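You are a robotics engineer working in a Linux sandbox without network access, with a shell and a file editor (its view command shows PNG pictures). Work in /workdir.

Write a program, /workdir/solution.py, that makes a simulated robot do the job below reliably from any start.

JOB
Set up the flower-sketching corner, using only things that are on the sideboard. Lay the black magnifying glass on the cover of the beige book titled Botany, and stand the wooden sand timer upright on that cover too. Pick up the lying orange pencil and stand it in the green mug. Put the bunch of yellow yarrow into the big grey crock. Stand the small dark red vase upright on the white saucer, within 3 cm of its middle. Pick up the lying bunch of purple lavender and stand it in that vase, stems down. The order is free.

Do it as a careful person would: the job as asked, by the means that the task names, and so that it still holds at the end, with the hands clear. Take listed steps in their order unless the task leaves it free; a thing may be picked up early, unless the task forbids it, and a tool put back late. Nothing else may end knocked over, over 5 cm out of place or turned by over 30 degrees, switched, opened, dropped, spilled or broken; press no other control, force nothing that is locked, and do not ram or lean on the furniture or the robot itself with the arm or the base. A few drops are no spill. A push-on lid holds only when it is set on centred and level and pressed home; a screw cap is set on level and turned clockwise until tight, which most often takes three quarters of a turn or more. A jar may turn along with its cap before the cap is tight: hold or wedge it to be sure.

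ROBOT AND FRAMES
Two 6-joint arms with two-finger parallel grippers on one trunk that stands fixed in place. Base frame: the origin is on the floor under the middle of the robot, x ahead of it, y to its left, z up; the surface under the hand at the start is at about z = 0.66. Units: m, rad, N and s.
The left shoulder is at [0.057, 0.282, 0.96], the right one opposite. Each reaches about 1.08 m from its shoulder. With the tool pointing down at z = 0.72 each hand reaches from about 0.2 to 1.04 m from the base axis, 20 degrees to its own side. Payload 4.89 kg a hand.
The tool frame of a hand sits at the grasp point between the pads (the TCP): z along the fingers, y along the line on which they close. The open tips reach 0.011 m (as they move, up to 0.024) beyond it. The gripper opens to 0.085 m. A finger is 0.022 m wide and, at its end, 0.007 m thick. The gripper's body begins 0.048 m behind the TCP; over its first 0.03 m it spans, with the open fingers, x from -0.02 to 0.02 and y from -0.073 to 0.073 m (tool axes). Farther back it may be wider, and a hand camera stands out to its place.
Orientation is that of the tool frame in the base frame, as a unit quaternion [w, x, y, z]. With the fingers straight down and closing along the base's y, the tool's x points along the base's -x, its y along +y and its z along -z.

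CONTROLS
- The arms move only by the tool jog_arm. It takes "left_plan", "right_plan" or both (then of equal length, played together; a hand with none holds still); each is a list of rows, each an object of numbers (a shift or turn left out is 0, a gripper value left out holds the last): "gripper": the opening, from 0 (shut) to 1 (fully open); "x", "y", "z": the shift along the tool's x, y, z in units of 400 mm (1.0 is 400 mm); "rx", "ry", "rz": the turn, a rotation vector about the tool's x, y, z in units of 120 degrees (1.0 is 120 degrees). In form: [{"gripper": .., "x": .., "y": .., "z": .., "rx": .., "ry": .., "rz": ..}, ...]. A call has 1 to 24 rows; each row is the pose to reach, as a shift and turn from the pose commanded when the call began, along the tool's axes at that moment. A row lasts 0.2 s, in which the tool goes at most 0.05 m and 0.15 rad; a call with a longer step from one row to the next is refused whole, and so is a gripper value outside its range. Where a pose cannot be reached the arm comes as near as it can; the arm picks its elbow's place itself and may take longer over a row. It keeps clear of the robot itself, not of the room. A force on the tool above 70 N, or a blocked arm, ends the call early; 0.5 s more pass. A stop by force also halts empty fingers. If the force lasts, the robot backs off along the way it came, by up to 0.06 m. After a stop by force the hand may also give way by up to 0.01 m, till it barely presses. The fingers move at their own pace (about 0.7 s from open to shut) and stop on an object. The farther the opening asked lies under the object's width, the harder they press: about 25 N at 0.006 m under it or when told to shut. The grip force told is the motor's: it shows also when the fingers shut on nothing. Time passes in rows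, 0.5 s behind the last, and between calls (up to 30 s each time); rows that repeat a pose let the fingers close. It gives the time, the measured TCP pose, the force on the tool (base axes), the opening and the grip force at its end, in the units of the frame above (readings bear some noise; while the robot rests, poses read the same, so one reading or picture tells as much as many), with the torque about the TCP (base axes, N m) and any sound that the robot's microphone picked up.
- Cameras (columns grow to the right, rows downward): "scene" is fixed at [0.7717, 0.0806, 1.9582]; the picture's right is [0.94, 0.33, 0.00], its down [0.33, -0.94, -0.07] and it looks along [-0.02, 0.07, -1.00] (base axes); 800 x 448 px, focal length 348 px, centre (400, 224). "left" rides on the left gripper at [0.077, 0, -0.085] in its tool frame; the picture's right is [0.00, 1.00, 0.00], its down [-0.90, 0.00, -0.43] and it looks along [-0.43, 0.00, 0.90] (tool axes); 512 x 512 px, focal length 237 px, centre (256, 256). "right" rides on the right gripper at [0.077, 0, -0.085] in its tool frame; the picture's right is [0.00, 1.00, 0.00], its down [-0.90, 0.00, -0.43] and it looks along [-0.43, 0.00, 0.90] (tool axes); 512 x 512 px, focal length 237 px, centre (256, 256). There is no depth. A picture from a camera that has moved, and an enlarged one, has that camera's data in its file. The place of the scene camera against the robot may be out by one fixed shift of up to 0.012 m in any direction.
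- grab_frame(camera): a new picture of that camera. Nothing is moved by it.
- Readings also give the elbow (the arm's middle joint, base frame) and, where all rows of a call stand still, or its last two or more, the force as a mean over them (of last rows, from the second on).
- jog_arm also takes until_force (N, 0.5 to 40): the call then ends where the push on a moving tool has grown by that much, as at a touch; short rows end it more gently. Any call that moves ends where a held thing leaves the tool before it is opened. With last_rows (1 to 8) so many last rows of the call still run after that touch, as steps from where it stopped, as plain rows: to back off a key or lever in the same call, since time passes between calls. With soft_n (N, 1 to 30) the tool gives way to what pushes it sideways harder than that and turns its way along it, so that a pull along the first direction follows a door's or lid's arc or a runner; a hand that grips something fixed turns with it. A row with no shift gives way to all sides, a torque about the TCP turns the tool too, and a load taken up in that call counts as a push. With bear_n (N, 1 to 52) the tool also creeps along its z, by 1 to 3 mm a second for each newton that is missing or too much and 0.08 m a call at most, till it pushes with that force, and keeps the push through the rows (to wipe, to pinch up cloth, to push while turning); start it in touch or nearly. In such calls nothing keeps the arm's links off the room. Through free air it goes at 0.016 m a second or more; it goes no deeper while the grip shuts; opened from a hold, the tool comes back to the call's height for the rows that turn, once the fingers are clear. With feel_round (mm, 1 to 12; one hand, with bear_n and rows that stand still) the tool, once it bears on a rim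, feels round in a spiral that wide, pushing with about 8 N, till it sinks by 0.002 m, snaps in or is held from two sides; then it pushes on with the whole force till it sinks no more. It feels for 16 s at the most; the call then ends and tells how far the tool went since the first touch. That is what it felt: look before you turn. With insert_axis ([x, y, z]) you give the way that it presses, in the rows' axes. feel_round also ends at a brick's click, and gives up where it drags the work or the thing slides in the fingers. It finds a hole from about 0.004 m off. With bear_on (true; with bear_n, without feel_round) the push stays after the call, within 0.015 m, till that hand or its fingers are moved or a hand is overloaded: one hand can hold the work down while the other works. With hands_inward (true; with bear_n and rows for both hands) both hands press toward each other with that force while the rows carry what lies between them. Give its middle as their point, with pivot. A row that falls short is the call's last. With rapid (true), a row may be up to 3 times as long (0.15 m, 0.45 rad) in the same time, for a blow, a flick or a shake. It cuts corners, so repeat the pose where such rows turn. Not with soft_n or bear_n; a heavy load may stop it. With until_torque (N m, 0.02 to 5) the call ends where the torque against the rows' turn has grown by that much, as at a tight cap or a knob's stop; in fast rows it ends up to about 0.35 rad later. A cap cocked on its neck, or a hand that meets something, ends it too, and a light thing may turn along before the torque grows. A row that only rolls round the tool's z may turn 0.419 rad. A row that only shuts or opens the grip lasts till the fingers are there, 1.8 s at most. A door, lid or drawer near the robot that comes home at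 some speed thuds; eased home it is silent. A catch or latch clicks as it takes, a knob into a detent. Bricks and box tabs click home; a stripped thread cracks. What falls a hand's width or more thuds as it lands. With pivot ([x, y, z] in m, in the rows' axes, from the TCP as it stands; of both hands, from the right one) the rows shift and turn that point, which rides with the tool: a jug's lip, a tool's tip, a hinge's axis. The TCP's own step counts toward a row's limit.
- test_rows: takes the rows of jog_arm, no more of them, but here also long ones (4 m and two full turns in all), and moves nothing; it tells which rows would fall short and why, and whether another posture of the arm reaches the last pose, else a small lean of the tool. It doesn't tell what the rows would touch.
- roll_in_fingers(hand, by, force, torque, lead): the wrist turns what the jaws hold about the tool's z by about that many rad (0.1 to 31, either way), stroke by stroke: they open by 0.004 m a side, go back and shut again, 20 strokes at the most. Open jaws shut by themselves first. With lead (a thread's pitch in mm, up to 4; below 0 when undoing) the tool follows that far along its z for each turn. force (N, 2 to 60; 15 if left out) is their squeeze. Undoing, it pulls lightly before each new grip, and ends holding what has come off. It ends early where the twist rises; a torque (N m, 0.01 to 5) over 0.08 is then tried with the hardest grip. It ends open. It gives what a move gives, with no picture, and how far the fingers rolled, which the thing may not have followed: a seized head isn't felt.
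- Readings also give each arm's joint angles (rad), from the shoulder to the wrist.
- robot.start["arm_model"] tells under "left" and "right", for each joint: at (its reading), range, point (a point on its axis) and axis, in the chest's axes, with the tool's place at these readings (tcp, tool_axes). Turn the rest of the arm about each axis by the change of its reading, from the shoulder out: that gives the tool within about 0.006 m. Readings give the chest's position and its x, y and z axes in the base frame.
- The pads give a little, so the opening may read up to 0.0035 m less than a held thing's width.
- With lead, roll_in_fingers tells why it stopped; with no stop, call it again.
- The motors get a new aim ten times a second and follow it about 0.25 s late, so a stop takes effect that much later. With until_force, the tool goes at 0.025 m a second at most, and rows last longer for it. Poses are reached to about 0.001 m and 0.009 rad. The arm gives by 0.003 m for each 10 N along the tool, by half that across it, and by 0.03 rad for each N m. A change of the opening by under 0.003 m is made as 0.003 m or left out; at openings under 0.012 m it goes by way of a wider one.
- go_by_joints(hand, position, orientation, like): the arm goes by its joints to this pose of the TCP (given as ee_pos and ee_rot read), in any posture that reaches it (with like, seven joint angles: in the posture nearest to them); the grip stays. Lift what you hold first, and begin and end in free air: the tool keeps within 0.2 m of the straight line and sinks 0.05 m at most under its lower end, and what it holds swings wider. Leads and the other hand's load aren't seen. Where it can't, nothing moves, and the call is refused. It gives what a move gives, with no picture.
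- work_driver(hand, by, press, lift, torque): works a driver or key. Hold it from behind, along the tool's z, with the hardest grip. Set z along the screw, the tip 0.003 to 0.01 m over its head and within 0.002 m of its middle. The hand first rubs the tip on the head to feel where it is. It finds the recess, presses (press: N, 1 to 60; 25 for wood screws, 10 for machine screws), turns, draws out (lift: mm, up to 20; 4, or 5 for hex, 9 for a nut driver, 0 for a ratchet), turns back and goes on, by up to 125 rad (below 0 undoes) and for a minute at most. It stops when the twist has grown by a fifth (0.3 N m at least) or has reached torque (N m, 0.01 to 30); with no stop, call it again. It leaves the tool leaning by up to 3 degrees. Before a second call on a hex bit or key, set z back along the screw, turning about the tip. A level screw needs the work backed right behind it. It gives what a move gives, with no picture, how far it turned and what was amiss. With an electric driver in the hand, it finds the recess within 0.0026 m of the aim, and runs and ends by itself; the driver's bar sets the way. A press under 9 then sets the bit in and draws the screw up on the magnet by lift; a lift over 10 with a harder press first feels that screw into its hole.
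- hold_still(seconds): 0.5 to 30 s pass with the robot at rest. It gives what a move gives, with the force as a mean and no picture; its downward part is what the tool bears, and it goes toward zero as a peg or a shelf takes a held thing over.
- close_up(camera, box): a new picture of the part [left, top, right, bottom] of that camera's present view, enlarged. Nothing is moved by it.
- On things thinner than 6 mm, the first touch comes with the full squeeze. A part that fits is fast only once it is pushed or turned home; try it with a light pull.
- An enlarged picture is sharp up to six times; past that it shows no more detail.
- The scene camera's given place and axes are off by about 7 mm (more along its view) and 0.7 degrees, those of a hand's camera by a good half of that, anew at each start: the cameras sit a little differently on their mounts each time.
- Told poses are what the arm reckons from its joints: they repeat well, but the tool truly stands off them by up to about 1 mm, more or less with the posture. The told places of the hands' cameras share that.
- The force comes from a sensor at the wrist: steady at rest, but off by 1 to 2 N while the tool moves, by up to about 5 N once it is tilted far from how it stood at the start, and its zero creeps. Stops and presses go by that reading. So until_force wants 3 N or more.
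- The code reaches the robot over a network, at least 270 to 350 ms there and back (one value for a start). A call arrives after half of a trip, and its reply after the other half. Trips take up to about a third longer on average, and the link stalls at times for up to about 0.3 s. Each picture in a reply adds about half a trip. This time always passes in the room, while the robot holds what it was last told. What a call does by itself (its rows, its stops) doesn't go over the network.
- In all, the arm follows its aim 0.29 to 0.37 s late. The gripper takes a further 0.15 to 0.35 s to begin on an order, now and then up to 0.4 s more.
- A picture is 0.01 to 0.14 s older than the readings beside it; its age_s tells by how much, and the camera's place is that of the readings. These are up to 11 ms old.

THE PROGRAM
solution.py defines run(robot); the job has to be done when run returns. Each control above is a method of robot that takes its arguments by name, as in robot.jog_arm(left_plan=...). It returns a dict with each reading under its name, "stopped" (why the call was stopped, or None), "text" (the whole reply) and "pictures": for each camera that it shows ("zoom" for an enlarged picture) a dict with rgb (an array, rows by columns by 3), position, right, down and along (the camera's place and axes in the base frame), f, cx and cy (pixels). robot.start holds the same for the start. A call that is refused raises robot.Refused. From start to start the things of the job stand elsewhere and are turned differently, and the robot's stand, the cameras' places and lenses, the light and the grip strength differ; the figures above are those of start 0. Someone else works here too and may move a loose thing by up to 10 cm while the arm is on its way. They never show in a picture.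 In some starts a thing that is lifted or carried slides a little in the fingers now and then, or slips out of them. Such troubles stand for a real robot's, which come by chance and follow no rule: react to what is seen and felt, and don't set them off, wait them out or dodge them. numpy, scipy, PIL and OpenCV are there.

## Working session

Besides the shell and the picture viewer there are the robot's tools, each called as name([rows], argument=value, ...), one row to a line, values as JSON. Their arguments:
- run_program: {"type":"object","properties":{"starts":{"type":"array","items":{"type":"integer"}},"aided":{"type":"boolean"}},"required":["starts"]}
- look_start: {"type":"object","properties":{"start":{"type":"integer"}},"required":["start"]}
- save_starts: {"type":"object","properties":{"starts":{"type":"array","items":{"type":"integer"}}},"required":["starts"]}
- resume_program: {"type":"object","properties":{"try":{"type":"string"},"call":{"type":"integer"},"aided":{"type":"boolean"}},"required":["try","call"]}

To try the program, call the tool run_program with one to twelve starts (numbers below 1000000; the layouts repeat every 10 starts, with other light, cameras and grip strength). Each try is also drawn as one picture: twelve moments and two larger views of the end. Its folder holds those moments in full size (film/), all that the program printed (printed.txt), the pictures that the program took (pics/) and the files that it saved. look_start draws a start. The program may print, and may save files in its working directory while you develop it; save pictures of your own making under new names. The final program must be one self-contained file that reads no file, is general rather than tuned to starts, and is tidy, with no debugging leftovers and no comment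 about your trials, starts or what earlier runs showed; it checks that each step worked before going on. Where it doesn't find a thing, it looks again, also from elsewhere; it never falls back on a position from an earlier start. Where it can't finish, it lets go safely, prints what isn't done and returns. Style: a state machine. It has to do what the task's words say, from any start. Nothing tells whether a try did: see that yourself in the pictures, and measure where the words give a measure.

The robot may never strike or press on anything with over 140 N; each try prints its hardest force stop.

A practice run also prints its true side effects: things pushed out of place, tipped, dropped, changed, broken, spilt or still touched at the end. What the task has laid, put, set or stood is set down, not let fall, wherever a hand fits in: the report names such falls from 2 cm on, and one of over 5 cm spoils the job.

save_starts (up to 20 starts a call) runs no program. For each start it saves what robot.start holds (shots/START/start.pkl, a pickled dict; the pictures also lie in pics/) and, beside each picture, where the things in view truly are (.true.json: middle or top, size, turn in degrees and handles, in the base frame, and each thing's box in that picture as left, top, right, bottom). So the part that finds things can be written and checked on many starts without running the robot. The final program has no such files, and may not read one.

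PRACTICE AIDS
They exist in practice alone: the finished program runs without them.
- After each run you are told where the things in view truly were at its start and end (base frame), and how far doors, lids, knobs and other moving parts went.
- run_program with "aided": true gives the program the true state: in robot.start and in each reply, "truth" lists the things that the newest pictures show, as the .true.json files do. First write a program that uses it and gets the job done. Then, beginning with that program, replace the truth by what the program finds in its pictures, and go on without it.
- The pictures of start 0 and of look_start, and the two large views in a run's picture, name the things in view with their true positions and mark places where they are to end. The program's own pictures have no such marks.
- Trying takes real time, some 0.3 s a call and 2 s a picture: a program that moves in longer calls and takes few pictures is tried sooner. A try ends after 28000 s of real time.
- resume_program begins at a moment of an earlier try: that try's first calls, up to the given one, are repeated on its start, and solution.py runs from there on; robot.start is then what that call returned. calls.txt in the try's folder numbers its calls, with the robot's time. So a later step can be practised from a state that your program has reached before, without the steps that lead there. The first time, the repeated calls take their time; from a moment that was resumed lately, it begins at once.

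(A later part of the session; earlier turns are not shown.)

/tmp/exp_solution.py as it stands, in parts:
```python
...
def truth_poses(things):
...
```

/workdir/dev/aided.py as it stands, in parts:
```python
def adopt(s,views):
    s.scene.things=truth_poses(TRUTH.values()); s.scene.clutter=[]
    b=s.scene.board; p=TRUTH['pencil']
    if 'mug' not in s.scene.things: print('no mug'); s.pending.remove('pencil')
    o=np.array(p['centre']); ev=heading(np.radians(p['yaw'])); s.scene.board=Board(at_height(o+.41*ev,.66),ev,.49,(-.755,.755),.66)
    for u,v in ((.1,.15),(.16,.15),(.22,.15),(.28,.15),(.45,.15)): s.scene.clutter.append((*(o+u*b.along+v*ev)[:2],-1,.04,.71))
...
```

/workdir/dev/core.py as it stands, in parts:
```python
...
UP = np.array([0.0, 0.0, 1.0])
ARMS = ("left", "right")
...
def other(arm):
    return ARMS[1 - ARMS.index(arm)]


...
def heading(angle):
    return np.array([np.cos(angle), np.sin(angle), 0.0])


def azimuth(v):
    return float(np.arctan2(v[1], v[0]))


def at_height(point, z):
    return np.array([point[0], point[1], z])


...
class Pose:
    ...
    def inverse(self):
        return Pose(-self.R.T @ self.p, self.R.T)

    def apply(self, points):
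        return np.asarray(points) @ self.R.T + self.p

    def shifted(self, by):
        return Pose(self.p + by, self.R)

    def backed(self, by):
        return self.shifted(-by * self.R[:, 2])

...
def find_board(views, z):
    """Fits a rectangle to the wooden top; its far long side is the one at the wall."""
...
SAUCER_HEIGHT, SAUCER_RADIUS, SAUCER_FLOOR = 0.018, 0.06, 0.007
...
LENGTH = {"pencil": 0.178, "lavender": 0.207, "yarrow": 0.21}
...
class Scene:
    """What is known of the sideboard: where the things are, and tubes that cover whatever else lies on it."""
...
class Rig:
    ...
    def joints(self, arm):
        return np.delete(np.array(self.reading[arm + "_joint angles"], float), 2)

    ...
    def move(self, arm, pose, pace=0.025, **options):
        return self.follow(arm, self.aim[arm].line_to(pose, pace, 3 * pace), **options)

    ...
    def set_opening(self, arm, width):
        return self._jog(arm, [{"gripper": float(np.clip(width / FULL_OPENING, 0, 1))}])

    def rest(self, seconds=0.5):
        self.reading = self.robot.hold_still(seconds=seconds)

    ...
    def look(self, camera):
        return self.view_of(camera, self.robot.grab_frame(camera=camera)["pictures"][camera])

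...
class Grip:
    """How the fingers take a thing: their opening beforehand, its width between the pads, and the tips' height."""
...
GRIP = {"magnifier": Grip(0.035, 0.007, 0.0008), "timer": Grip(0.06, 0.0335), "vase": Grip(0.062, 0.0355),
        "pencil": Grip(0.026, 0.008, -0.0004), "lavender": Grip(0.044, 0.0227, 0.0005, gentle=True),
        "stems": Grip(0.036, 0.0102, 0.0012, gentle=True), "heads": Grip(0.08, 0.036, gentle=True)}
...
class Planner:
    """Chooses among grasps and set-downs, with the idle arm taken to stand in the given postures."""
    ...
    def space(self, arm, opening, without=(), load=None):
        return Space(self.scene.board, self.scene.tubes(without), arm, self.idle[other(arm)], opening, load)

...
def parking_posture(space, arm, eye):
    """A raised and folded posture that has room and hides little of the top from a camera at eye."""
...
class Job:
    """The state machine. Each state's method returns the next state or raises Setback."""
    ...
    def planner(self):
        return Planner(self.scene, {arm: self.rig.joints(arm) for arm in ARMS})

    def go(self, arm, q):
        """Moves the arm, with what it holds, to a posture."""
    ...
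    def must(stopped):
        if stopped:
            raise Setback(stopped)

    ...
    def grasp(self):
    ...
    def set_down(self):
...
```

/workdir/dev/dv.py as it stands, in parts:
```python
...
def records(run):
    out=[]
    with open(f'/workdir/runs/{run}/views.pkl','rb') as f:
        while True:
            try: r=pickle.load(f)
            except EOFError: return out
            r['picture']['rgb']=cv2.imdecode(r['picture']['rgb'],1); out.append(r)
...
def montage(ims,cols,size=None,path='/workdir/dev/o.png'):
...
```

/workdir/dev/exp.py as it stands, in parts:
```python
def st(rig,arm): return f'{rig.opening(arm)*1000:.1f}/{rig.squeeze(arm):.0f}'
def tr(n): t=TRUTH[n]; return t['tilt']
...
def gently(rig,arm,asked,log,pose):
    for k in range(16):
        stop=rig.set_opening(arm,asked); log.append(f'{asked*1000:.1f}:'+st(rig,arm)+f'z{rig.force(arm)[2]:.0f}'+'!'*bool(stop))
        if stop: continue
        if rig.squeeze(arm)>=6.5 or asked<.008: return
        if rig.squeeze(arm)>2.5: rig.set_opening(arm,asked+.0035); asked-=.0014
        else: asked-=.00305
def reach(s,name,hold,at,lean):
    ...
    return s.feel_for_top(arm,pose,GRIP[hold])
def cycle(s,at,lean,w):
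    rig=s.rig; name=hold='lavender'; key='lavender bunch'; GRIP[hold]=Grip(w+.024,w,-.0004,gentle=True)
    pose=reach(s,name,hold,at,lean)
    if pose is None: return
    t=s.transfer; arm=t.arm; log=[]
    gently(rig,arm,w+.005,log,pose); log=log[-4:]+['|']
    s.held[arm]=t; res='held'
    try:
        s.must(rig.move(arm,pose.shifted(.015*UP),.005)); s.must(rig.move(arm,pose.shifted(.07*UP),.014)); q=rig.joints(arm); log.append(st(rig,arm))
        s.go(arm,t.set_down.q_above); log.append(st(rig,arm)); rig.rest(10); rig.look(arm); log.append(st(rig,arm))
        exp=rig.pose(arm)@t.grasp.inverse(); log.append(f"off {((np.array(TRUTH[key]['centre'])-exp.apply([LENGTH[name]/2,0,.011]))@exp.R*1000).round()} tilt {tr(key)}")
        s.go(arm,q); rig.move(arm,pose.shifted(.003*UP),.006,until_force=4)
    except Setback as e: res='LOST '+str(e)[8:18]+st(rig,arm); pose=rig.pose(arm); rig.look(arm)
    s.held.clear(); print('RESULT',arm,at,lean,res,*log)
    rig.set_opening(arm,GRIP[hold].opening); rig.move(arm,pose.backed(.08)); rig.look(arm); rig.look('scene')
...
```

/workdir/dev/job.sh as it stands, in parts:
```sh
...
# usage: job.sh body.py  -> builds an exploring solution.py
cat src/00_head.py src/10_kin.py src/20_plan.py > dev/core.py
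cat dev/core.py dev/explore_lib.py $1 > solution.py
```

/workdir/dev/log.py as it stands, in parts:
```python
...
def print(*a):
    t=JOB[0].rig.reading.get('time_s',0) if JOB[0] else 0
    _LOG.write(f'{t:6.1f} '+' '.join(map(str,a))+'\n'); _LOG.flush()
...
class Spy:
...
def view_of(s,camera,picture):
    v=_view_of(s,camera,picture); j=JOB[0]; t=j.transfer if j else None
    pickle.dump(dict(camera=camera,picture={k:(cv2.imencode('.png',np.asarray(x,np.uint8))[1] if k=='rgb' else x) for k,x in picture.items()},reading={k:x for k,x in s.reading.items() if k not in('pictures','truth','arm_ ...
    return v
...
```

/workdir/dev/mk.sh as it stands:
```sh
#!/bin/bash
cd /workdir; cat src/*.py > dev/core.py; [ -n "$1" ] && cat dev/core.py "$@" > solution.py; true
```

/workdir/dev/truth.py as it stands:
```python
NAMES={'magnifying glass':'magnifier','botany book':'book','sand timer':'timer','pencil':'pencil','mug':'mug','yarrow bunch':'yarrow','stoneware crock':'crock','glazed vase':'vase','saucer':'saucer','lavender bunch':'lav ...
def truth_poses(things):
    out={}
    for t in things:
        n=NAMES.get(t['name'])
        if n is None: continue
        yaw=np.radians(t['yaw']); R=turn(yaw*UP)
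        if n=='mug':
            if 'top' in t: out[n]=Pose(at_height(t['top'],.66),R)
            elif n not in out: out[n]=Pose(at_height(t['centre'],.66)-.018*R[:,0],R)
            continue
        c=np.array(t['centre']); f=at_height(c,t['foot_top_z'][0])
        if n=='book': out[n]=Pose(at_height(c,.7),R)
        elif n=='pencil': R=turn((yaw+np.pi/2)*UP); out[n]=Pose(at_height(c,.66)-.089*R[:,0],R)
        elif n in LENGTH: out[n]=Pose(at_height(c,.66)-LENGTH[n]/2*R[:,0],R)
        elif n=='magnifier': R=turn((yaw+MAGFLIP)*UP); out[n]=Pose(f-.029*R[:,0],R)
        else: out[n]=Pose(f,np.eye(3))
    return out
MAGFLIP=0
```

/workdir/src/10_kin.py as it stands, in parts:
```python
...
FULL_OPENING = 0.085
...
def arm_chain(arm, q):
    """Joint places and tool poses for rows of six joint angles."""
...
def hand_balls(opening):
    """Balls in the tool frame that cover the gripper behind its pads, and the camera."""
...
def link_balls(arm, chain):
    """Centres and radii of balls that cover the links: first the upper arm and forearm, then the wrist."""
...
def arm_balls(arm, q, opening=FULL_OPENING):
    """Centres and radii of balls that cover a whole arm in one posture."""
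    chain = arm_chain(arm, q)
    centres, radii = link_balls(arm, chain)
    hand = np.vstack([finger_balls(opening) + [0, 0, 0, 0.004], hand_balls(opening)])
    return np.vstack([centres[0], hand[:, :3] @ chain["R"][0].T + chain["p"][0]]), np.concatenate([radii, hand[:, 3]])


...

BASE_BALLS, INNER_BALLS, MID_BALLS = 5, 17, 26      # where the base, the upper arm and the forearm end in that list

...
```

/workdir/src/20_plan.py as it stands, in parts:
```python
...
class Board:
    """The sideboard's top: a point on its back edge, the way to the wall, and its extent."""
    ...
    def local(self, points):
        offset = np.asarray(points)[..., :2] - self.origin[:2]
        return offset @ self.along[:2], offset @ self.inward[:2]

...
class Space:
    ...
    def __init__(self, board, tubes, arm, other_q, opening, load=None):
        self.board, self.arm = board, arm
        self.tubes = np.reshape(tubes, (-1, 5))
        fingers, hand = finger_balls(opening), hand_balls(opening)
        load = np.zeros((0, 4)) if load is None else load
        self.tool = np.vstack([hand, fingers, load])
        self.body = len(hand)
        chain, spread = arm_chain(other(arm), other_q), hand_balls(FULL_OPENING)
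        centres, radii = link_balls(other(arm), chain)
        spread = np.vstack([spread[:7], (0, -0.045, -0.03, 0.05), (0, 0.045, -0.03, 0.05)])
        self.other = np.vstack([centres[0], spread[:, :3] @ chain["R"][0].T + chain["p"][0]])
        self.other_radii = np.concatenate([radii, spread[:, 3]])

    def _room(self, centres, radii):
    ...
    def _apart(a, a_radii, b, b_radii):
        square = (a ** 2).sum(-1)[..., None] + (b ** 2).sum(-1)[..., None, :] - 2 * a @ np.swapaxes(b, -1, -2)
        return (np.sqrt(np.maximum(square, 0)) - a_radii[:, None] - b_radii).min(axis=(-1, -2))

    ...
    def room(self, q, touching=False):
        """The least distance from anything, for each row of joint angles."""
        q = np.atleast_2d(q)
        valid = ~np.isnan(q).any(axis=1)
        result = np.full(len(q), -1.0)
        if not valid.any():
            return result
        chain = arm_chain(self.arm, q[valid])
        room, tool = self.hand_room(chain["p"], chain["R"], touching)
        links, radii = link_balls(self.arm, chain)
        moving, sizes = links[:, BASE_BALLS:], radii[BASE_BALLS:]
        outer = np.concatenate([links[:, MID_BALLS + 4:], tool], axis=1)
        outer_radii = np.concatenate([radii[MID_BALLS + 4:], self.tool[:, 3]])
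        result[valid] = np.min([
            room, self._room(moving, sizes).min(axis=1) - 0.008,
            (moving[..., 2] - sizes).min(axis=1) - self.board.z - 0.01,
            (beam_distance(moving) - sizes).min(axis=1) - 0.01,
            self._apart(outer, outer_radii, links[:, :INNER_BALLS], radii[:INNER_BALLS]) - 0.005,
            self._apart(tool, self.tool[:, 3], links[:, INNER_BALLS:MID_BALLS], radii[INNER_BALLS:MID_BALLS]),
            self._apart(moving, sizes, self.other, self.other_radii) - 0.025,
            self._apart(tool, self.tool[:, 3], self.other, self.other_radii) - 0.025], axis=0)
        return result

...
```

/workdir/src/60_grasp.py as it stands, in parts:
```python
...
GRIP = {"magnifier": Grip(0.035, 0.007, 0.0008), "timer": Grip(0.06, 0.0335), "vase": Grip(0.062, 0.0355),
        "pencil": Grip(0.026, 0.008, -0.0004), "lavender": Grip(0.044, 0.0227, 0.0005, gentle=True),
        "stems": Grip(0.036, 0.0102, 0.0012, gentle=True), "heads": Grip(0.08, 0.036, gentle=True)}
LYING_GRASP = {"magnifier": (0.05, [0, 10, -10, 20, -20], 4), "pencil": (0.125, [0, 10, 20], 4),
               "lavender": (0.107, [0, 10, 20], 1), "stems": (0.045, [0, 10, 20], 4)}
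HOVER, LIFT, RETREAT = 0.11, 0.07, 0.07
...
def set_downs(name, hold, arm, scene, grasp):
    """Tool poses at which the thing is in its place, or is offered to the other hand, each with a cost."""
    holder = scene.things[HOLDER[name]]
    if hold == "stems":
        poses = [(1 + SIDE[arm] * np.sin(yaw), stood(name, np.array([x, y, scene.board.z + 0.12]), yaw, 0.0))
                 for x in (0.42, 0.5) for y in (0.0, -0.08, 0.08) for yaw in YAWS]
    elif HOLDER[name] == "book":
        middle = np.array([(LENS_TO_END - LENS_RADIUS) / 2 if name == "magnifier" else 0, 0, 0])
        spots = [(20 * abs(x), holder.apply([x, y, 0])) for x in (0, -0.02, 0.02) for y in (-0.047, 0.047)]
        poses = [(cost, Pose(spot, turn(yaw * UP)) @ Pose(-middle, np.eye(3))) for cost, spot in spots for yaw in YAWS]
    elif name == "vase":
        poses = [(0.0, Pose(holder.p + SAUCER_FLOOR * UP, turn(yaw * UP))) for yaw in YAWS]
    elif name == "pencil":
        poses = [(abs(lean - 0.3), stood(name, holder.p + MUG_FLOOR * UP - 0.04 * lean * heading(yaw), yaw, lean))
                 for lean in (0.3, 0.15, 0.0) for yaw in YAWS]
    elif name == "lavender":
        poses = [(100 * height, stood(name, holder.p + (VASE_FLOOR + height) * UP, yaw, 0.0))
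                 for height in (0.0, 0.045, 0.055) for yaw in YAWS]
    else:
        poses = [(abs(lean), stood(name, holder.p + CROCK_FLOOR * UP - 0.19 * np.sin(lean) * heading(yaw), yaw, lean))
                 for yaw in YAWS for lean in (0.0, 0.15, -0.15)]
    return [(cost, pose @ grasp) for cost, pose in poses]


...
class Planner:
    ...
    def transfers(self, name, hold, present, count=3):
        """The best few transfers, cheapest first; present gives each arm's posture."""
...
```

View /workdir/dev/o.png

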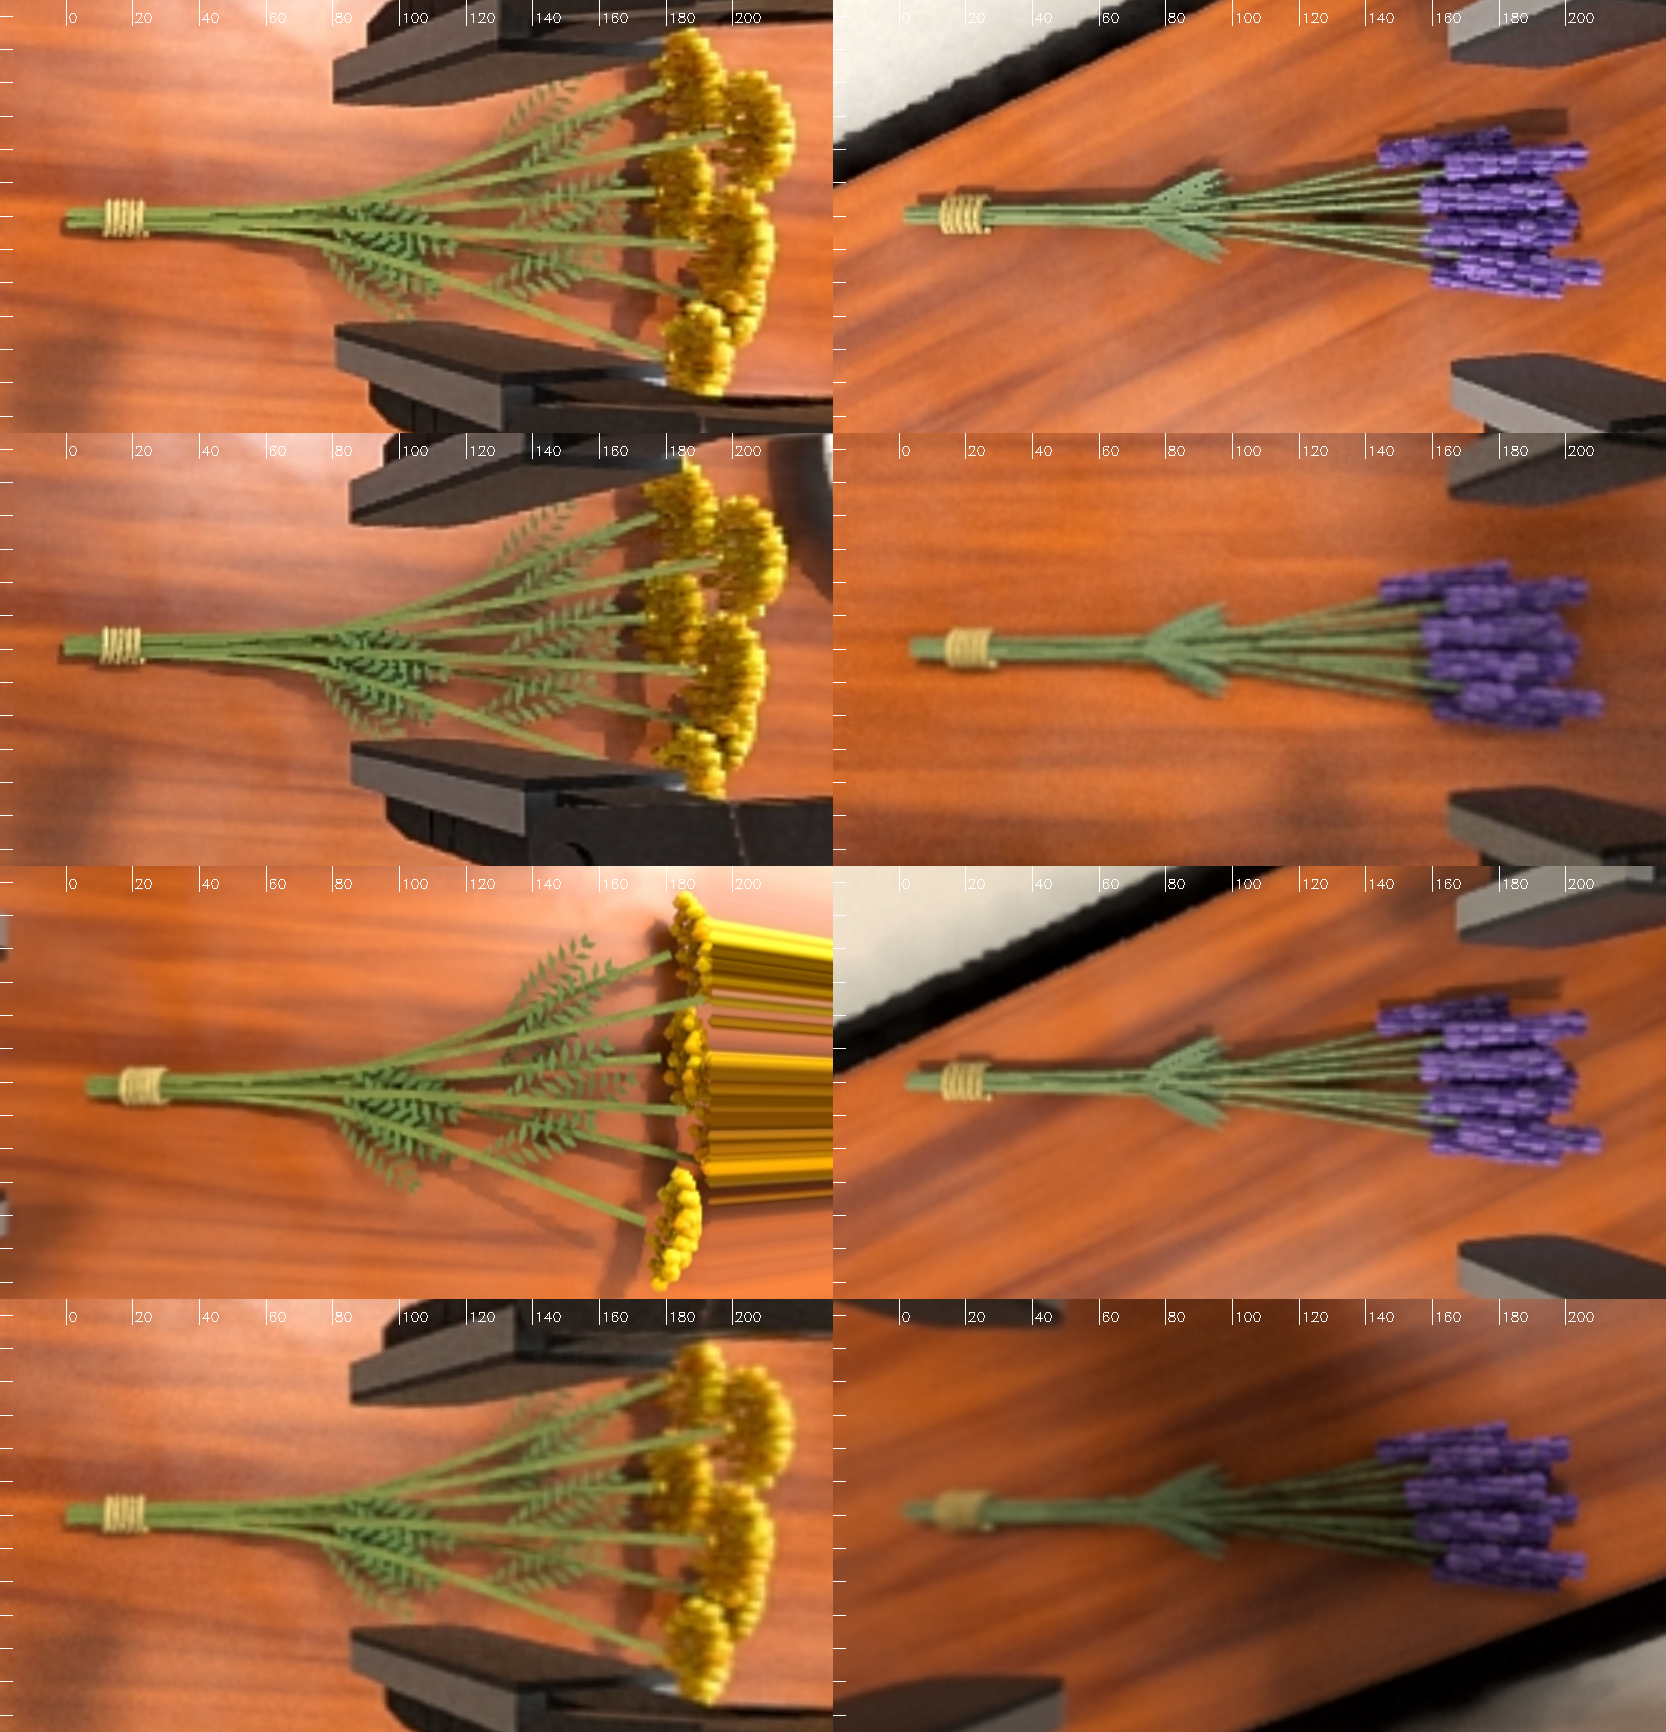

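```bash
cd /workdir; python - <<'E'
s=open('dev/exp.py').read()
a=s.index('def cycle'); 
s=s[:a]+'''
def cycle(s,at,lean,w,tip):
    rig=s.rig; name='yarrow'; hold='stems'; key='yarrow bunch'; GRIP[hold]=Grip(min(w+.03,.085),w,tip,gentle=True)
    pose=reach(s,name,hold,at,lean)
    if pose is None: return
    t=s.transfer; arm=t.arm; log=[]; rig.look(arm)
    gently(rig,arm,w+.009,log,pose); log=log[-5:]+['|']; rig.look(arm)
    s.held[arm]=t; res='held'
    try:
        s.must(rig.move(arm,pose.shifted(.015*UP),.005)); s.must(rig.move(arm,pose.shifted(.07*UP),.014)); q=rig.joints(arm); log.append(st(rig,arm))
        s.go(arm,t.set_down.q_above); log.append(st(rig,arm)); rig.rest(10); rig.look(arm); log.append(st(rig,arm))
        exp=rig.pose(arm)@t.grasp.inverse(); log.append(f"off {((np.array(TRUTH[key]['centre'])-exp.apply([LENGTH[name]/2,0,.018]))@exp.R*1000).round()} tilt {tr(key)}")
        s.go(arm,q); rig.move(arm,pose.shifted(.003*UP),.006,until_force=4)
    except Setback as e: res='LOST '+str(e)[8:18]+st(rig,arm); pose=rig.pose(arm); rig.look(arm)
    s.held.clear(); print('RESULT',arm,at,lean,tip,res,*log)
    rig.set_opening(arm,GRIP[hold].opening); rig.move(arm,pose.backed(.08)); rig.look(arm); rig.look('scene')
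def run(robot):
    s=JOB[0]=Job(Spy(robot)); rig=s.rig
    views=[rig.view_of(c,robot.start['pictures'][c]) for c in ('scene',*ARMS)]
    s.scene=Scene(find_board(views,.66)); s.adopt(views); T=s.scene.things
    s.parking={a:parking_posture(s.planner().space(a,.085),a,views[0].pose.p) for a in ARMS}
    Planner.takeovers=lambda *a:[1]
    for args in [(.13,10,.043,-.0004),(.13,0,.043,.003),(.14,10,.052,-.0004),(.152,10,.064,-.0004)]:
        try: cycle(s,*args)
        except Setback as e: print('RESULT fail',args[:4],e); s.held.clear(); rig.set_opening(s.transfer.arm,.08); rig.move(s.transfer.arm,rig.aim[s.transfer.arm].shifted(.08*UP))
'''
open('dev/exp.py','w').write(s)
E
bash dev/mk.sh dev/truth.py dev/log.py dev/aided.py dev/exp.py
```

```text
(no output)
```

run_program(starts=[20,21,22,28], aided=true)

```text
start 20: the program ran to its end; ended at 126 s after 75 calls; force stops 0; side effects: none; picture: runs/025_start20/film.png
truly, at the start (base frame, m): magnifying glass middle [0.772, 0.004, 0.664], turned 54.0 degrees; botany book middle [0.773, -0.237, 0.696], turned -36.0 degrees; sand timer middle [0.727, 0.198, 0.7], turned 89.0 degrees; pencil middle [0.276, 0.162, 0.664], turned 45.0 degrees; mug top [0.371, 0.572, 0.667], turned -111.0 degrees; yarrow bunch middle [0.435, 0.211, 0.678], turned -49.0 degrees; stoneware crock middle [0.969, -0.066, 0.779], turned 126.0 degrees; glazed vase middle [0.616, 0.067, 0.715], turned 80.0 degrees; saucer middle [0.489, -0.094, 0.669], turned -133.0 degrees; lavender bunch middle [0.525, 0.402, 0.671], turned 161.0 degrees; red vase top [0.616, 0.067, 0.665], turned 80.0 degrees
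truly, at the end (base frame, m): magnifying glass middle [0.772, 0.004, 0.664], turned 54.0 degrees; botany book middle [0.773, -0.237, 0.696], turned -36.0 degrees; sand timer middle [0.727, 0.198, 0.7], turned 89.0 degrees; pencil middle [0.277, 0.162, 0.664], turned 45.0 degrees; mug top [0.371, 0.572, 0.667], turned -111.0 degrees; yarrow bunch middle [0.421, 0.106, 0.681], turned -6.0 degrees; stoneware crock middle [0.969, -0.066, 0.779], turned 126.0 degrees; glazed vase middle [0.616, 0.067, 0.715], turned 80.0 degrees; saucer middle [0.489, -0.094, 0.669], turned -133.0 degrees; lavender bunch middle [0.525, 0.402, 0.671], turned 161.0 degrees; mint bunch middle [0.264, 0.411, 0.67], turned 127.0 degrees; middle sideboard door middle [0.232, 0.11, 0.399], turned to 0.0 degrees (shut 0.0, open 100.0)
truly, parts that move: middle sideboard door turns from 0 (shut) to 100 (open) degrees: 0 at the start, 0 to 0 on the way, 0 at the end; right sideboard door turns from 0 (shut) to 100 (open) degrees: 0 at the start, 0 to 0 on the way, 0 at the end

start 21: the program ran to its end; ended at 208 s after 97 calls; force stops 0; side effects: none; picture: runs/025_start21/film.png
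truly, at the start (base frame, m): magnifying glass middle [0.595, -0.245, 0.664], turned 53.0 degrees; botany book middle [0.773, -0.308, 0.696], turned -36.0 degrees; sand timer middle [0.749, 0.071, 0.7], turned 141.0 degrees; pencil middle [0.276, 0.091, 0.664], turned 45.0 degrees; mug top [0.484, 0.394, 0.667], turned -175.0 degrees; yarrow bunch middle [0.435, 0.14, 0.678], turned -49.0 degrees; stoneware crock middle [0.902, -0.113, 0.779], turned -45.0 degrees; glazed vase middle [0.791, 0.004, 0.715], turned -107.0 degrees; saucer middle [0.504, -0.127, 0.669], turned 92.0 degrees; lavender bunch middle [0.6, 0.255, 0.671], turned 138.0 degrees; red vase top [0.791, 0.004, 0.665], turned -107.0 degrees
truly, at the end (base frame, m): magnifying glass middle [0.595, -0.245, 0.664], turned 53.0 degrees; botany book middle [0.773, -0.308, 0.696], turned -36.0 degrees; sand timer middle [0.749, 0.071, 0.7], turned 141.0 degrees; pencil middle [0.276, 0.091, 0.664], turned 45.0 degrees; yarrow bunch middle [0.519, 0.085, 0.678], turned -21.0 degrees; stoneware crock middle [0.902, -0.113, 0.779], turned -45.0 degrees; glazed vase middle [0.791, 0.004, 0.715], turned -107.0 degrees; saucer middle [0.504, -0.127, 0.669], turned 92.0 degrees; lavender bunch middle [0.6, 0.255, 0.671], turned 138.0 degrees; red vase top [0.791, 0.004, 0.665], turned -107.0 degrees; mug middle [0.467, 0.392, 0.707], turned -175.0 degrees; mint bunch middle [0.264, 0.341, 0.67], turned 127.0 degrees; tea plant book middle [0.773, -0.308, 0.687], turned -45.0 degrees; field notebook middle [0.773, -0.308, 0.677], turned -44.0 degrees; wild herb book middle [0.773, -0.308, 0.666], turned -53.0 degrees
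truly, parts that move: middle sideboard door turns from 0 (shut) to 100 (open) degrees: 0 at the start, 0 to 0 on the way, 0 at the end

start 22: the program ran to its end; ended at 204 s after 93 calls; force stops 0; side effects: none; picture: runs/025_start22/film.png
truly, at the start (base frame, m): magnifying glass middle [0.609, -0.114, 0.664], turned 29.0 degrees; botany book middle [0.809, -0.272, 0.696], turned -36.0 degrees; sand timer middle [0.742, 0.152, 0.7], turned -59.0 degrees; pencil middle [0.312, 0.127, 0.664], turned 45.0 degrees; mug top [0.604, 0.356, 0.667], turned 152.0 degrees; yarrow bunch middle [0.471, 0.176, 0.678], turned -49.0 degrees; stoneware crock middle [0.989, -0.078, 0.779], turned 47.0 degrees; glazed vase middle [0.7, 0.021, 0.715], turned 92.0 degrees; saucer middle [0.545, -0.01, 0.669], turned -45.0 degrees; lavender bunch middle [0.582, 0.224, 0.671], turned -45.0 degrees; red vase top [0.7, 0.021, 0.665], turned 92.0 degrees
truly, at the end (base frame, m): magnifying glass middle [0.609, -0.114, 0.664], turned 29.0 degrees; botany book middle [0.809, -0.272, 0.696], turned -36.0 degrees; sand timer middle [0.742, 0.152, 0.7], turned -59.0 degrees; pencil middle [0.312, 0.127, 0.664], turned 45.0 degrees; mug top [0.604, 0.356, 0.667], turned 152.0 degrees; yarrow bunch middle [0.485, 0.171, 0.678], turned -29.0 degrees; stoneware crock middle [0.989, -0.078, 0.779], turned 47.0 degrees; glazed vase middle [0.7, 0.021, 0.715], turned 92.0 degrees; saucer middle [0.545, -0.01, 0.669], turned -45.0 degrees; lavender bunch middle [0.582, 0.224, 0.671], turned -45.0 degrees; red vase top [0.7, 0.021, 0.665], turned 92.0 degrees; mug middle [0.588, 0.365, 0.707], turned 152.0 degrees; mint bunch middle [0.3, 0.376, 0.67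], turned 127.0 degrees; middle sideboard door middle [0.267, 0.074, 0.399], turned to 0.0 degrees (shut 0.0, open 100.0)
truly, parts that move: middle sideboard door turns from 0 (shut) to 100 (open) degrees: 0 at the start, 0 to 0 on the way, 0 at the end

start 28: the program ran to its end; ended at 156 s after 79 calls; force stops 0; side effects: none; picture: runs/025_start28/film.png
truly, at the start (base frame, m): magnifying glass middle [0.691, -0.126, 0.664], turned 154.0 degrees; botany book middle [0.809, -0.272, 0.696], turned -36.0 degrees; sand timer middle [0.879, 0.053, 0.7], turned 141.0 degrees; pencil middle [0.312, 0.127, 0.664], turned 45.0 degrees; mug top [0.443, 0.47, 0.667], turned 152.0 degrees; yarrow bunch middle [0.471, 0.176, 0.678], turned -49.0 degrees; stoneware crock middle [0.938, -0.077, 0.779], turned -45.0 degrees; glazed vase middle [0.788, 0.003, 0.715], turned 177.0 degrees; saucer middle [0.561, -0.022, 0.669], turned 129.0 degrees; lavender bunch middle [0.702, 0.225, 0.671], turned -25.0 degrees
truly, at the end (base frame, m): magnifying glass middle [0.691, -0.126, 0.664], turned 154.0 degrees; botany book middle [0.809, -0.272, 0.696], turned -36.0 degrees; sand timer middle [0.879, 0.053, 0.7], turned 141.0 degrees; pencil middle [0.312, 0.127, 0.664], turned 45.0 degrees; yarrow bunch middle [0.464, 0.13, 0.678], turned -11.0 degrees; stoneware crock middle [0.938, -0.077, 0.779], turned -45.0 degrees; glazed vase middle [0.788, 0.003, 0.715], turned 177.0 degrees; saucer middle [0.561, -0.022, 0.669], turned 129.0 degrees; lavender bunch middle [0.702, 0.225, 0.671], turned -25.0 degrees; mint bunch middle [0.3, 0.376, 0.67], turned 127.0 degrees; mug middle [0.427, 0.479, 0.707], turned 152.0 degrees; middle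 sideboard door middle [0.267, 0.074, 0.399], turned to 0.0 degrees (shut 0.0, open 100.0)
truly, parts that move: middle sideboard door turns from 0 (shut) to 100 (open) degrees: 0 at the start, 0 to 0 on the way, 0 at the end
```

```bash
cd /workdir; for d in runs/025_*; do echo "-- $d"; grep -h RESULT $d/log.txt | cut -c15-230; done; cat > /tmp/a.py <<'E'
exec(open('/workdir/dev/dv.py').read())
R=[r for r in records('025_start21') if r['camera']!='scene'][2:]
montage([r['picture']['rgb'][40:440,56:456] for k,r in enumerate(R) if k%6 in (2,3,4)][:12],6,(320,320))
E
python /tmp/a.py
```

```text
-- runs/025_start20
left 0.13 10 -0.0004 LOST in row 18 51.3/0 52.0:54.5/8z1 | 54.5/8 53.9/8 53.9/7 off [ 1. -5. -2.] tilt 91
left 0.13 0 0.003 LOST in row 4 (45.2/0 52.0:51.9/0z-0 49.0:49.6/1z-0 45.9:47.6/4z3 44.5:46.7/8z2 | 46.1/6
left 0.14 10 -0.0004 LOST in row 4 (59.2/1 61.0:62.9/4z1 59.6:61.5/7z3 |
fail (0.152, 10, 0.064, -0.0004) a finger landed on something
-- runs/025_start21
left 0.13 10 -0.0004 held 52.0:52.8/1z1 49.0:50.9/6z2 47.6:50.5/8z4 | 50.2/7 50.2/7 50.2/7 off [ 7. -7. -2.] tilt 91
right 0.13 0 0.003 held 52.0:52.4/0z-0 49.0:50.2/1z0 45.9:48.3/6z1 44.5:47.9/10z2 | 47.5/9 47.5/8 47.5/9 off [ 9. -7. -1.] tilt 91
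left 0.14 10 -0.0004 LOST in row 4 (61.2/0 61.0:63.8/7z3 |
fail (0.152, 10, 0.064, -0.0004) a finger landed on something
-- runs/025_start22
left 0.13 10 -0.0004 held 52.0:54.0/4z0 50.6:52.8/8z3 | 52.8/8 52.8/7 52.8/8 off [ 3. -4. -1.] tilt 91
left 0.13 0 0.003 held 52.0:52.4/1z-0 49.0:50.8/4z-0 47.6:49.9/8z3 | 49.9/8 49.9/8 49.9/8 off [ 5. -5. -1.] tilt 91
left 0.14 10 -0.0004 held 59.6:69.6/0z0! 59.6:61.6/6z1 58.2:68.4/0z0! 58.2:60.4/6z4 56.8:59.2/7z3 | 59.2/6 59.2/6 59.2/6 off [ 4.  1. -2.] tilt 91
fail (0.152, 10, 0.064, -0.0004) a finger landed on something
-- runs/025_start28
left 0.13 10 -0.0004 held 52.0:54.4/6z0 50.6:53.6/8z2 | 53.6/8 53.6/8 53.6/8 off [ 2. -5. -2.] tilt 91
left 0.13 0 0.003 held 52.0:52.5/1z1 49.0:49.9/2z1 45.9:48.3/7z1 | 48.0/6 48.0/5 48.0/6 off [ 9. -7. -2.] tilt 91
left 0.14 10 -0.0004 LOST in row 4 (61.1/0 61.0:64.3/7z2 | 64.0/7
fail (0.152, 10, 0.064, -0.0004) a finger landed on something
```

View /workdir/dev/o.png

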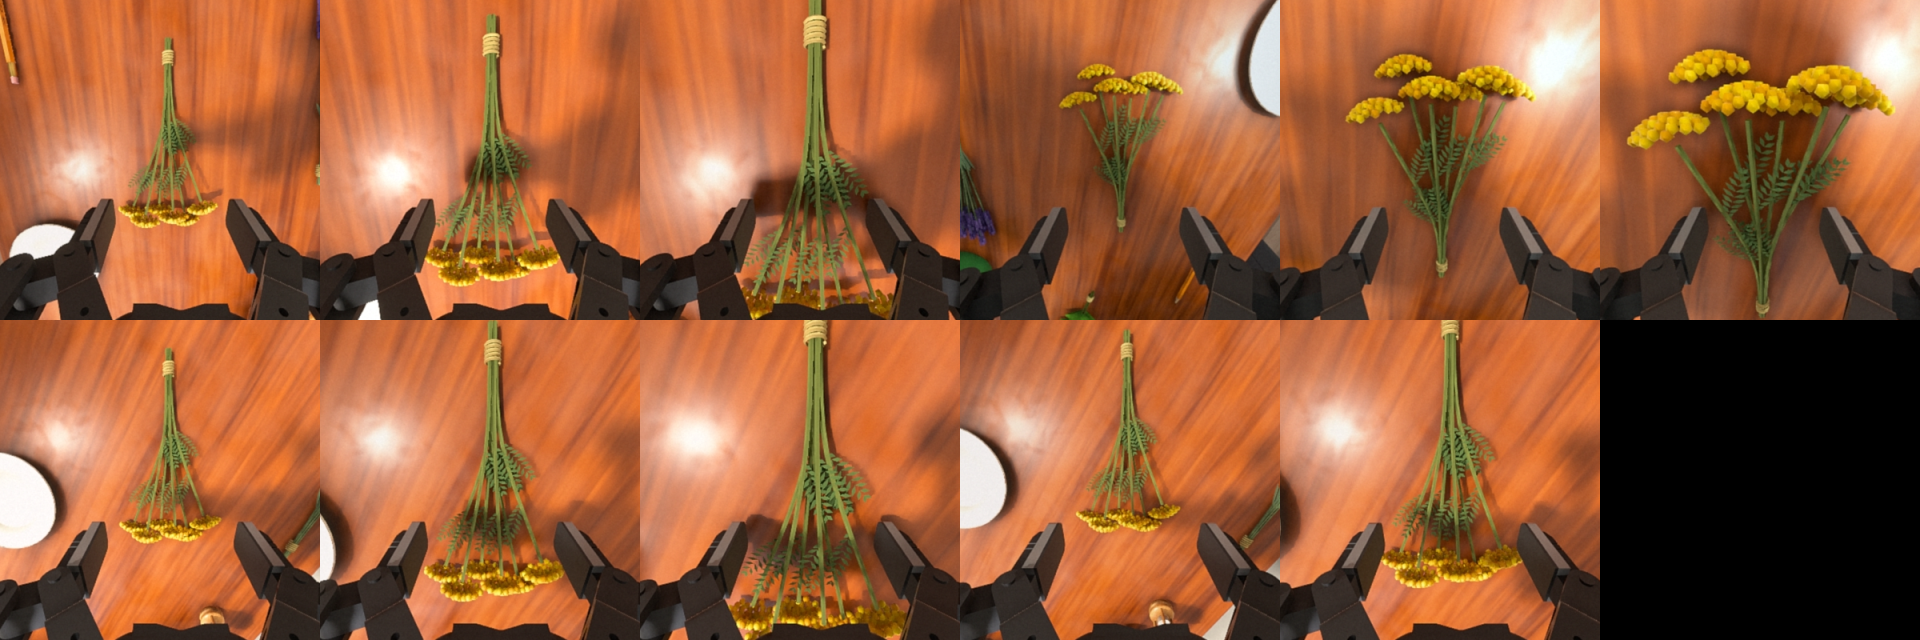

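```bash
cd /workdir; python - <<'E'
import re
for k in (20,21,22,28):
    T=[float(l.split()[1]) for l in open(f'runs/023_start{k}/calls.txt')]
    res=[l for l in open(f'runs/023_start{k}/log.txt') if 'RESULT stems' in l]
    for l in res:
        t=float(l.split()[0]); i=min(range(len(T)),key=lambda j:abs(T[j]-t)); v=l.split()[5:]
        print(k,l.split()[3:5],' '.join(f"{x.split('z')[0]}t{T[i-10+2*j]-T[i-11+2*j]:.1f}" for j,x in enumerate(v)))
E
```

```text
20 ['0.0085', '0.036'] 10.4/6t1.6 9.9/14t1.8 10.4/6t1.5 9.9/16t1.6 9.6/16t2.0 9.9/4t1.5
20 ['0.0085', '0.014'] 9.6/15t1.5 9.9/3t1.6 9.6/16t1.8 9.9/3t1.7 9.9/3t1.6 9.9/3t1.3
20 ['0.008', '0.014'] 9.3/16t1.8 9.6/4t1.6 9.6/4t1.4 9.6/4t1.7 9.6/4t1.6 9.6/4t1.3
20 ['0.008', '0.036'] 9.6/4t1.8 9.6/4t1.5 9.6/3t1.6 9.6/3t2.0 9.6/4t1.5 9.6/4t1.7
21 ['0.0085', '0.036'] 12.5/0t2.9 9.1/0t1.6 9.1/2t1.6 9.1/0t1.8 9.1/1t1.9 9.1/2t1.5
21 ['0.0085', '0.014'] 9.1/0t1.4 9.1/1t1.6 9.1/2t1.4 9.1/1t1.6 9.1/1t1.6 9.1/3t2.0
21 ['0.008', '0.014'] 8.4/18t1.9 8.4/19t1.9 9.1/2t1.7 8.7/4t1.6 8.4/18t1.8 9.1/2t1.6
21 ['0.008', '0.036'] 8.7/3t1.8 9.1/1t1.6 9.1/2t1.8 8.7/4t1.7 9.1/2t1.9 9.1/3t1.9
22 ['0.0085', '0.036'] 10.8/6t1.6 10.8/6t1.6 10.3/12t2.0 10.8/4t1.7 10.8/6t1.6 10.8/6t1.7
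22 ['0.0085', '0.014'] 10.3/12t1.8 10.3/13t1.5 10.8/4t1.6 10.8/6t1.4 10.8/6t1.4 10.3/12t1.7
22 ['0.008', '0.014'] 10.3/10t1.3 10.3/13t1.8 10.3/12t1.7 10.3/13t1.7 10.3/14t1.3 10.3/11t1.4
22 ['0.008', '0.036'] 10.0/13t1.9 10.0/14t1.8 10.0/15t2.3 10.3/6t1.6 10.0/14t2.0 10.0/16t2.1
28 ['0.0085', '0.036'] 10.9/4t1.8 10.9/5t1.8 10.4/13t2.0 10.4/6t1.7 10.4/13t1.6 10.4/5t1.7
28 ['0.0085', '0.014'] 9.9/13t1.6 10.4/6t1.3 10.4/3t1.3 10.4/6t1.5 10.4/4t1.3 10.4/6t1.5
28 ['0.008', '0.014'] 9.9/14t1.7 9.9/7t1.6 10.4/4t1.4 9.9/6t1.6 10.4/4t1.6 9.9/7t1.6
28 ['0.008', '0.036'] 10.4/4t1.8 9.9/7t2.0 10.4/4t1.8 9.9/6t1.8 10.4/4t1.6 9.9/6t1.6
```

```bash
cd /workdir; python - <<'E'
s=open('src/60_grasp.py').read()
s=s.replace('''"lavender": Grip(0.044, 0.0227, 0.0005, gentle=True),
        "stems": Grip(0.036, 0.0102, 0.0012, gentle=True),''','''"lavender": Grip(0.064, 0.0462, -0.0004, gentle=True),
        "stems": Grip(0.074, 0.053, -0.0004, gentle=True),''')
s=s.replace('''"lavender": (0.107, [0, 10, 20], 1), "stems": (0.045, [0, 10, 20], 4)}''','''"lavender": (0.175, [0, 10, 20, 30], 1), "stems": (0.13, [10, 0, 20], 1)}''')
s=s.replace("for height in (0.0, 0.045, 0.055)","for height in (0.0,)")
open('src/60_grasp.py','w').write(s)
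s=open('src/20_plan.py').read()
s=s.replace('''        chain, spread = arm_chain(other(arm), other_q), hand_balls(FULL_OPENING)
        centres, radii = link_balls(other(arm), chain)
        spread = np.vstack([spread[:7], (0, -0.045, -0.03, 0.05), (0, 0.045, -0.03, 0.05)])
        self.other = np.vstack([centres[0], spread[:, :3] @ chain["R"][0].T + chain["p"][0]])
        self.other_radii = np.concatenate([radii, spread[:, 3]])
''','''        self.other, self.other_radii = arm_balls(other(arm), other_q, 0.07)
        self.other_radii[:LINK_BALLS] += 0.015
''')
s=s.replace("self._apart(moving, sizes, self.other, self.other_radii) - 0.025,","self._apart(moving, sizes, self.other, self.other_radii) - 0.012,")
s=s.replace("self._apart(tool, self.tool[:, 3], self.other, self.other_radii) - 0.025]","self._apart(tool, self.tool[:, 3], self.other, self.other_radii) - 0.008]")
open('src/20_plan.py','w').write(s)
s=open('src/10_kin.py').read()
s=s.replace("BASE_BALLS, INNER_BALLS, MID_BALLS = 5, 17, 26      # where the base, the upper arm and the forearm end in that list","BASE_BALLS, INNER_BALLS, MID_BALLS, LINK_BALLS = 5, 17, 26, 37      # where base, upper arm, forearm and wrist end")
open('src/10_kin.py','w').write(s)
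E
bash dev/mk.sh; cat > dev/p1.py <<'E'
exec(open('/workdir/dev/dv.py').read())
def scene_of(run):
    R=records(run); tr=R[13]['truth']; T=truth_poses(tr.values()); p=tr['pencil']; o=np.array(p['centre']); ev=heading(np.radians(p['yaw']))
    sc=Scene(Board(at_height(o+.41*ev,.66),ev,.49,(-.755,.755),.66),T); b=sc.board
    for u,v in ((.1,.15),(.16,.15),(.22,.15),(.28,.15),(.45,.15)): sc.clutter.append((*(o+u*b.along+v*ev)[:2],-1,.04,.71))
    park={a:np.delete(R[13]['reading'][a+'_joint angles'],2) for a in ARMS}
    return sc,park
if __name__=='__main__':
  for k in range(20,30):
    sc,park=scene_of(f'013_start{k}'); T=sc.things; b=sc.board
    def show(ts): return [(t.arm,round(t.cost,1),round(np.degrees(np.arccos(min(1,-t.grasp.R[2,2])))),int(np.sign(t.grasp.R[0,0]))) for t in ts]
    t0=time.time()
    print(k,'yarrow',show(Planner(sc,park).transfers('yarrow','stems',{'left':park['left']})),round(time.time()-t0,1))
    T['vase']=T['saucer'].shifted(SAUCER_FLOOR*UP); del T['yarrow'],T['timer'],T['magnifier']
    L=T['lavender']; print('   lav v',b.local(L.apply([.165,0,0]))[1].round(3),'dir',round(np.degrees(azimuth(L.R[:,0])-azimuth(b.inward))),show(Planner(sc,park).transfers('lavender','lavender',park)))
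E
python dev/p1.py
```

```text
20 yarrow [('left', np.float64(1.6), 20, -1), ('left', np.float64(1.6), 10, -1), ('left', np.float64(2.1), 0, -1)] 1.0
   lav v -0.091 dir 116 []
21 yarrow [('left', np.float64(1.5), 10, -1), ('left', np.float64(1.6), 20, -1), ('left', np.float64(4.1), 10, -1)] 1.1
   lav v -0.068 dir 93 []
22 yarrow [('left', np.float64(1.5), 10, -1), ('left', np.float64(1.5), 20, -1), ('left', np.float64(2.0), 0, -1)] 0.9
   lav v -0.15 dir -90 []
23 yarrow [('left', np.float64(1.5), 10, -1), ('left', np.float64(1.6), 20, -1)] 0.8
   lav v -0.08 dir 82 []
24 yarrow [('left', np.float64(1.5), 10, -1), ('left', np.float64(1.5), 20, -1), ('left', np.float64(3.7), 10, -1)] 1.1
   lav v -0.15 dir -97 []
25 yarrow [('left', np.float64(1.8), 10, -1), ('left', np.float64(1.9), 20, -1), ('left', np.float64(2.2), 0, -1)] 1.0
   lav v -0.082 dir 115 []
26 yarrow [('left', np.float64(1.9), 10, -1), ('left', np.float64(1.9), 20, -1), ('left', np.float64(2.5), 0, -1)] 1.1
   lav v -0.156 dir 94 []
27 yarrow [('left', np.float64(1.5), 10, -1), ('left', np.float64(1.6), 20, -1)] 0.7
   lav v -0.087 dir 80 []
28 yarrow [('left', np.float64(1.5), 10, -1), ('left', np.float64(1.5), 20, -1), ('left', np.float64(2.0), 0, -1)] 1.0
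   lav v -0.044 dir -70 []
29 yarrow [('left', np.float64(1.5), 10, -1), ('left', np.float64(1.6), 20, -1), ('left', np.float64(2.0), 0, -1)] 1.0
   lav v -0.089 dir -121 []
```

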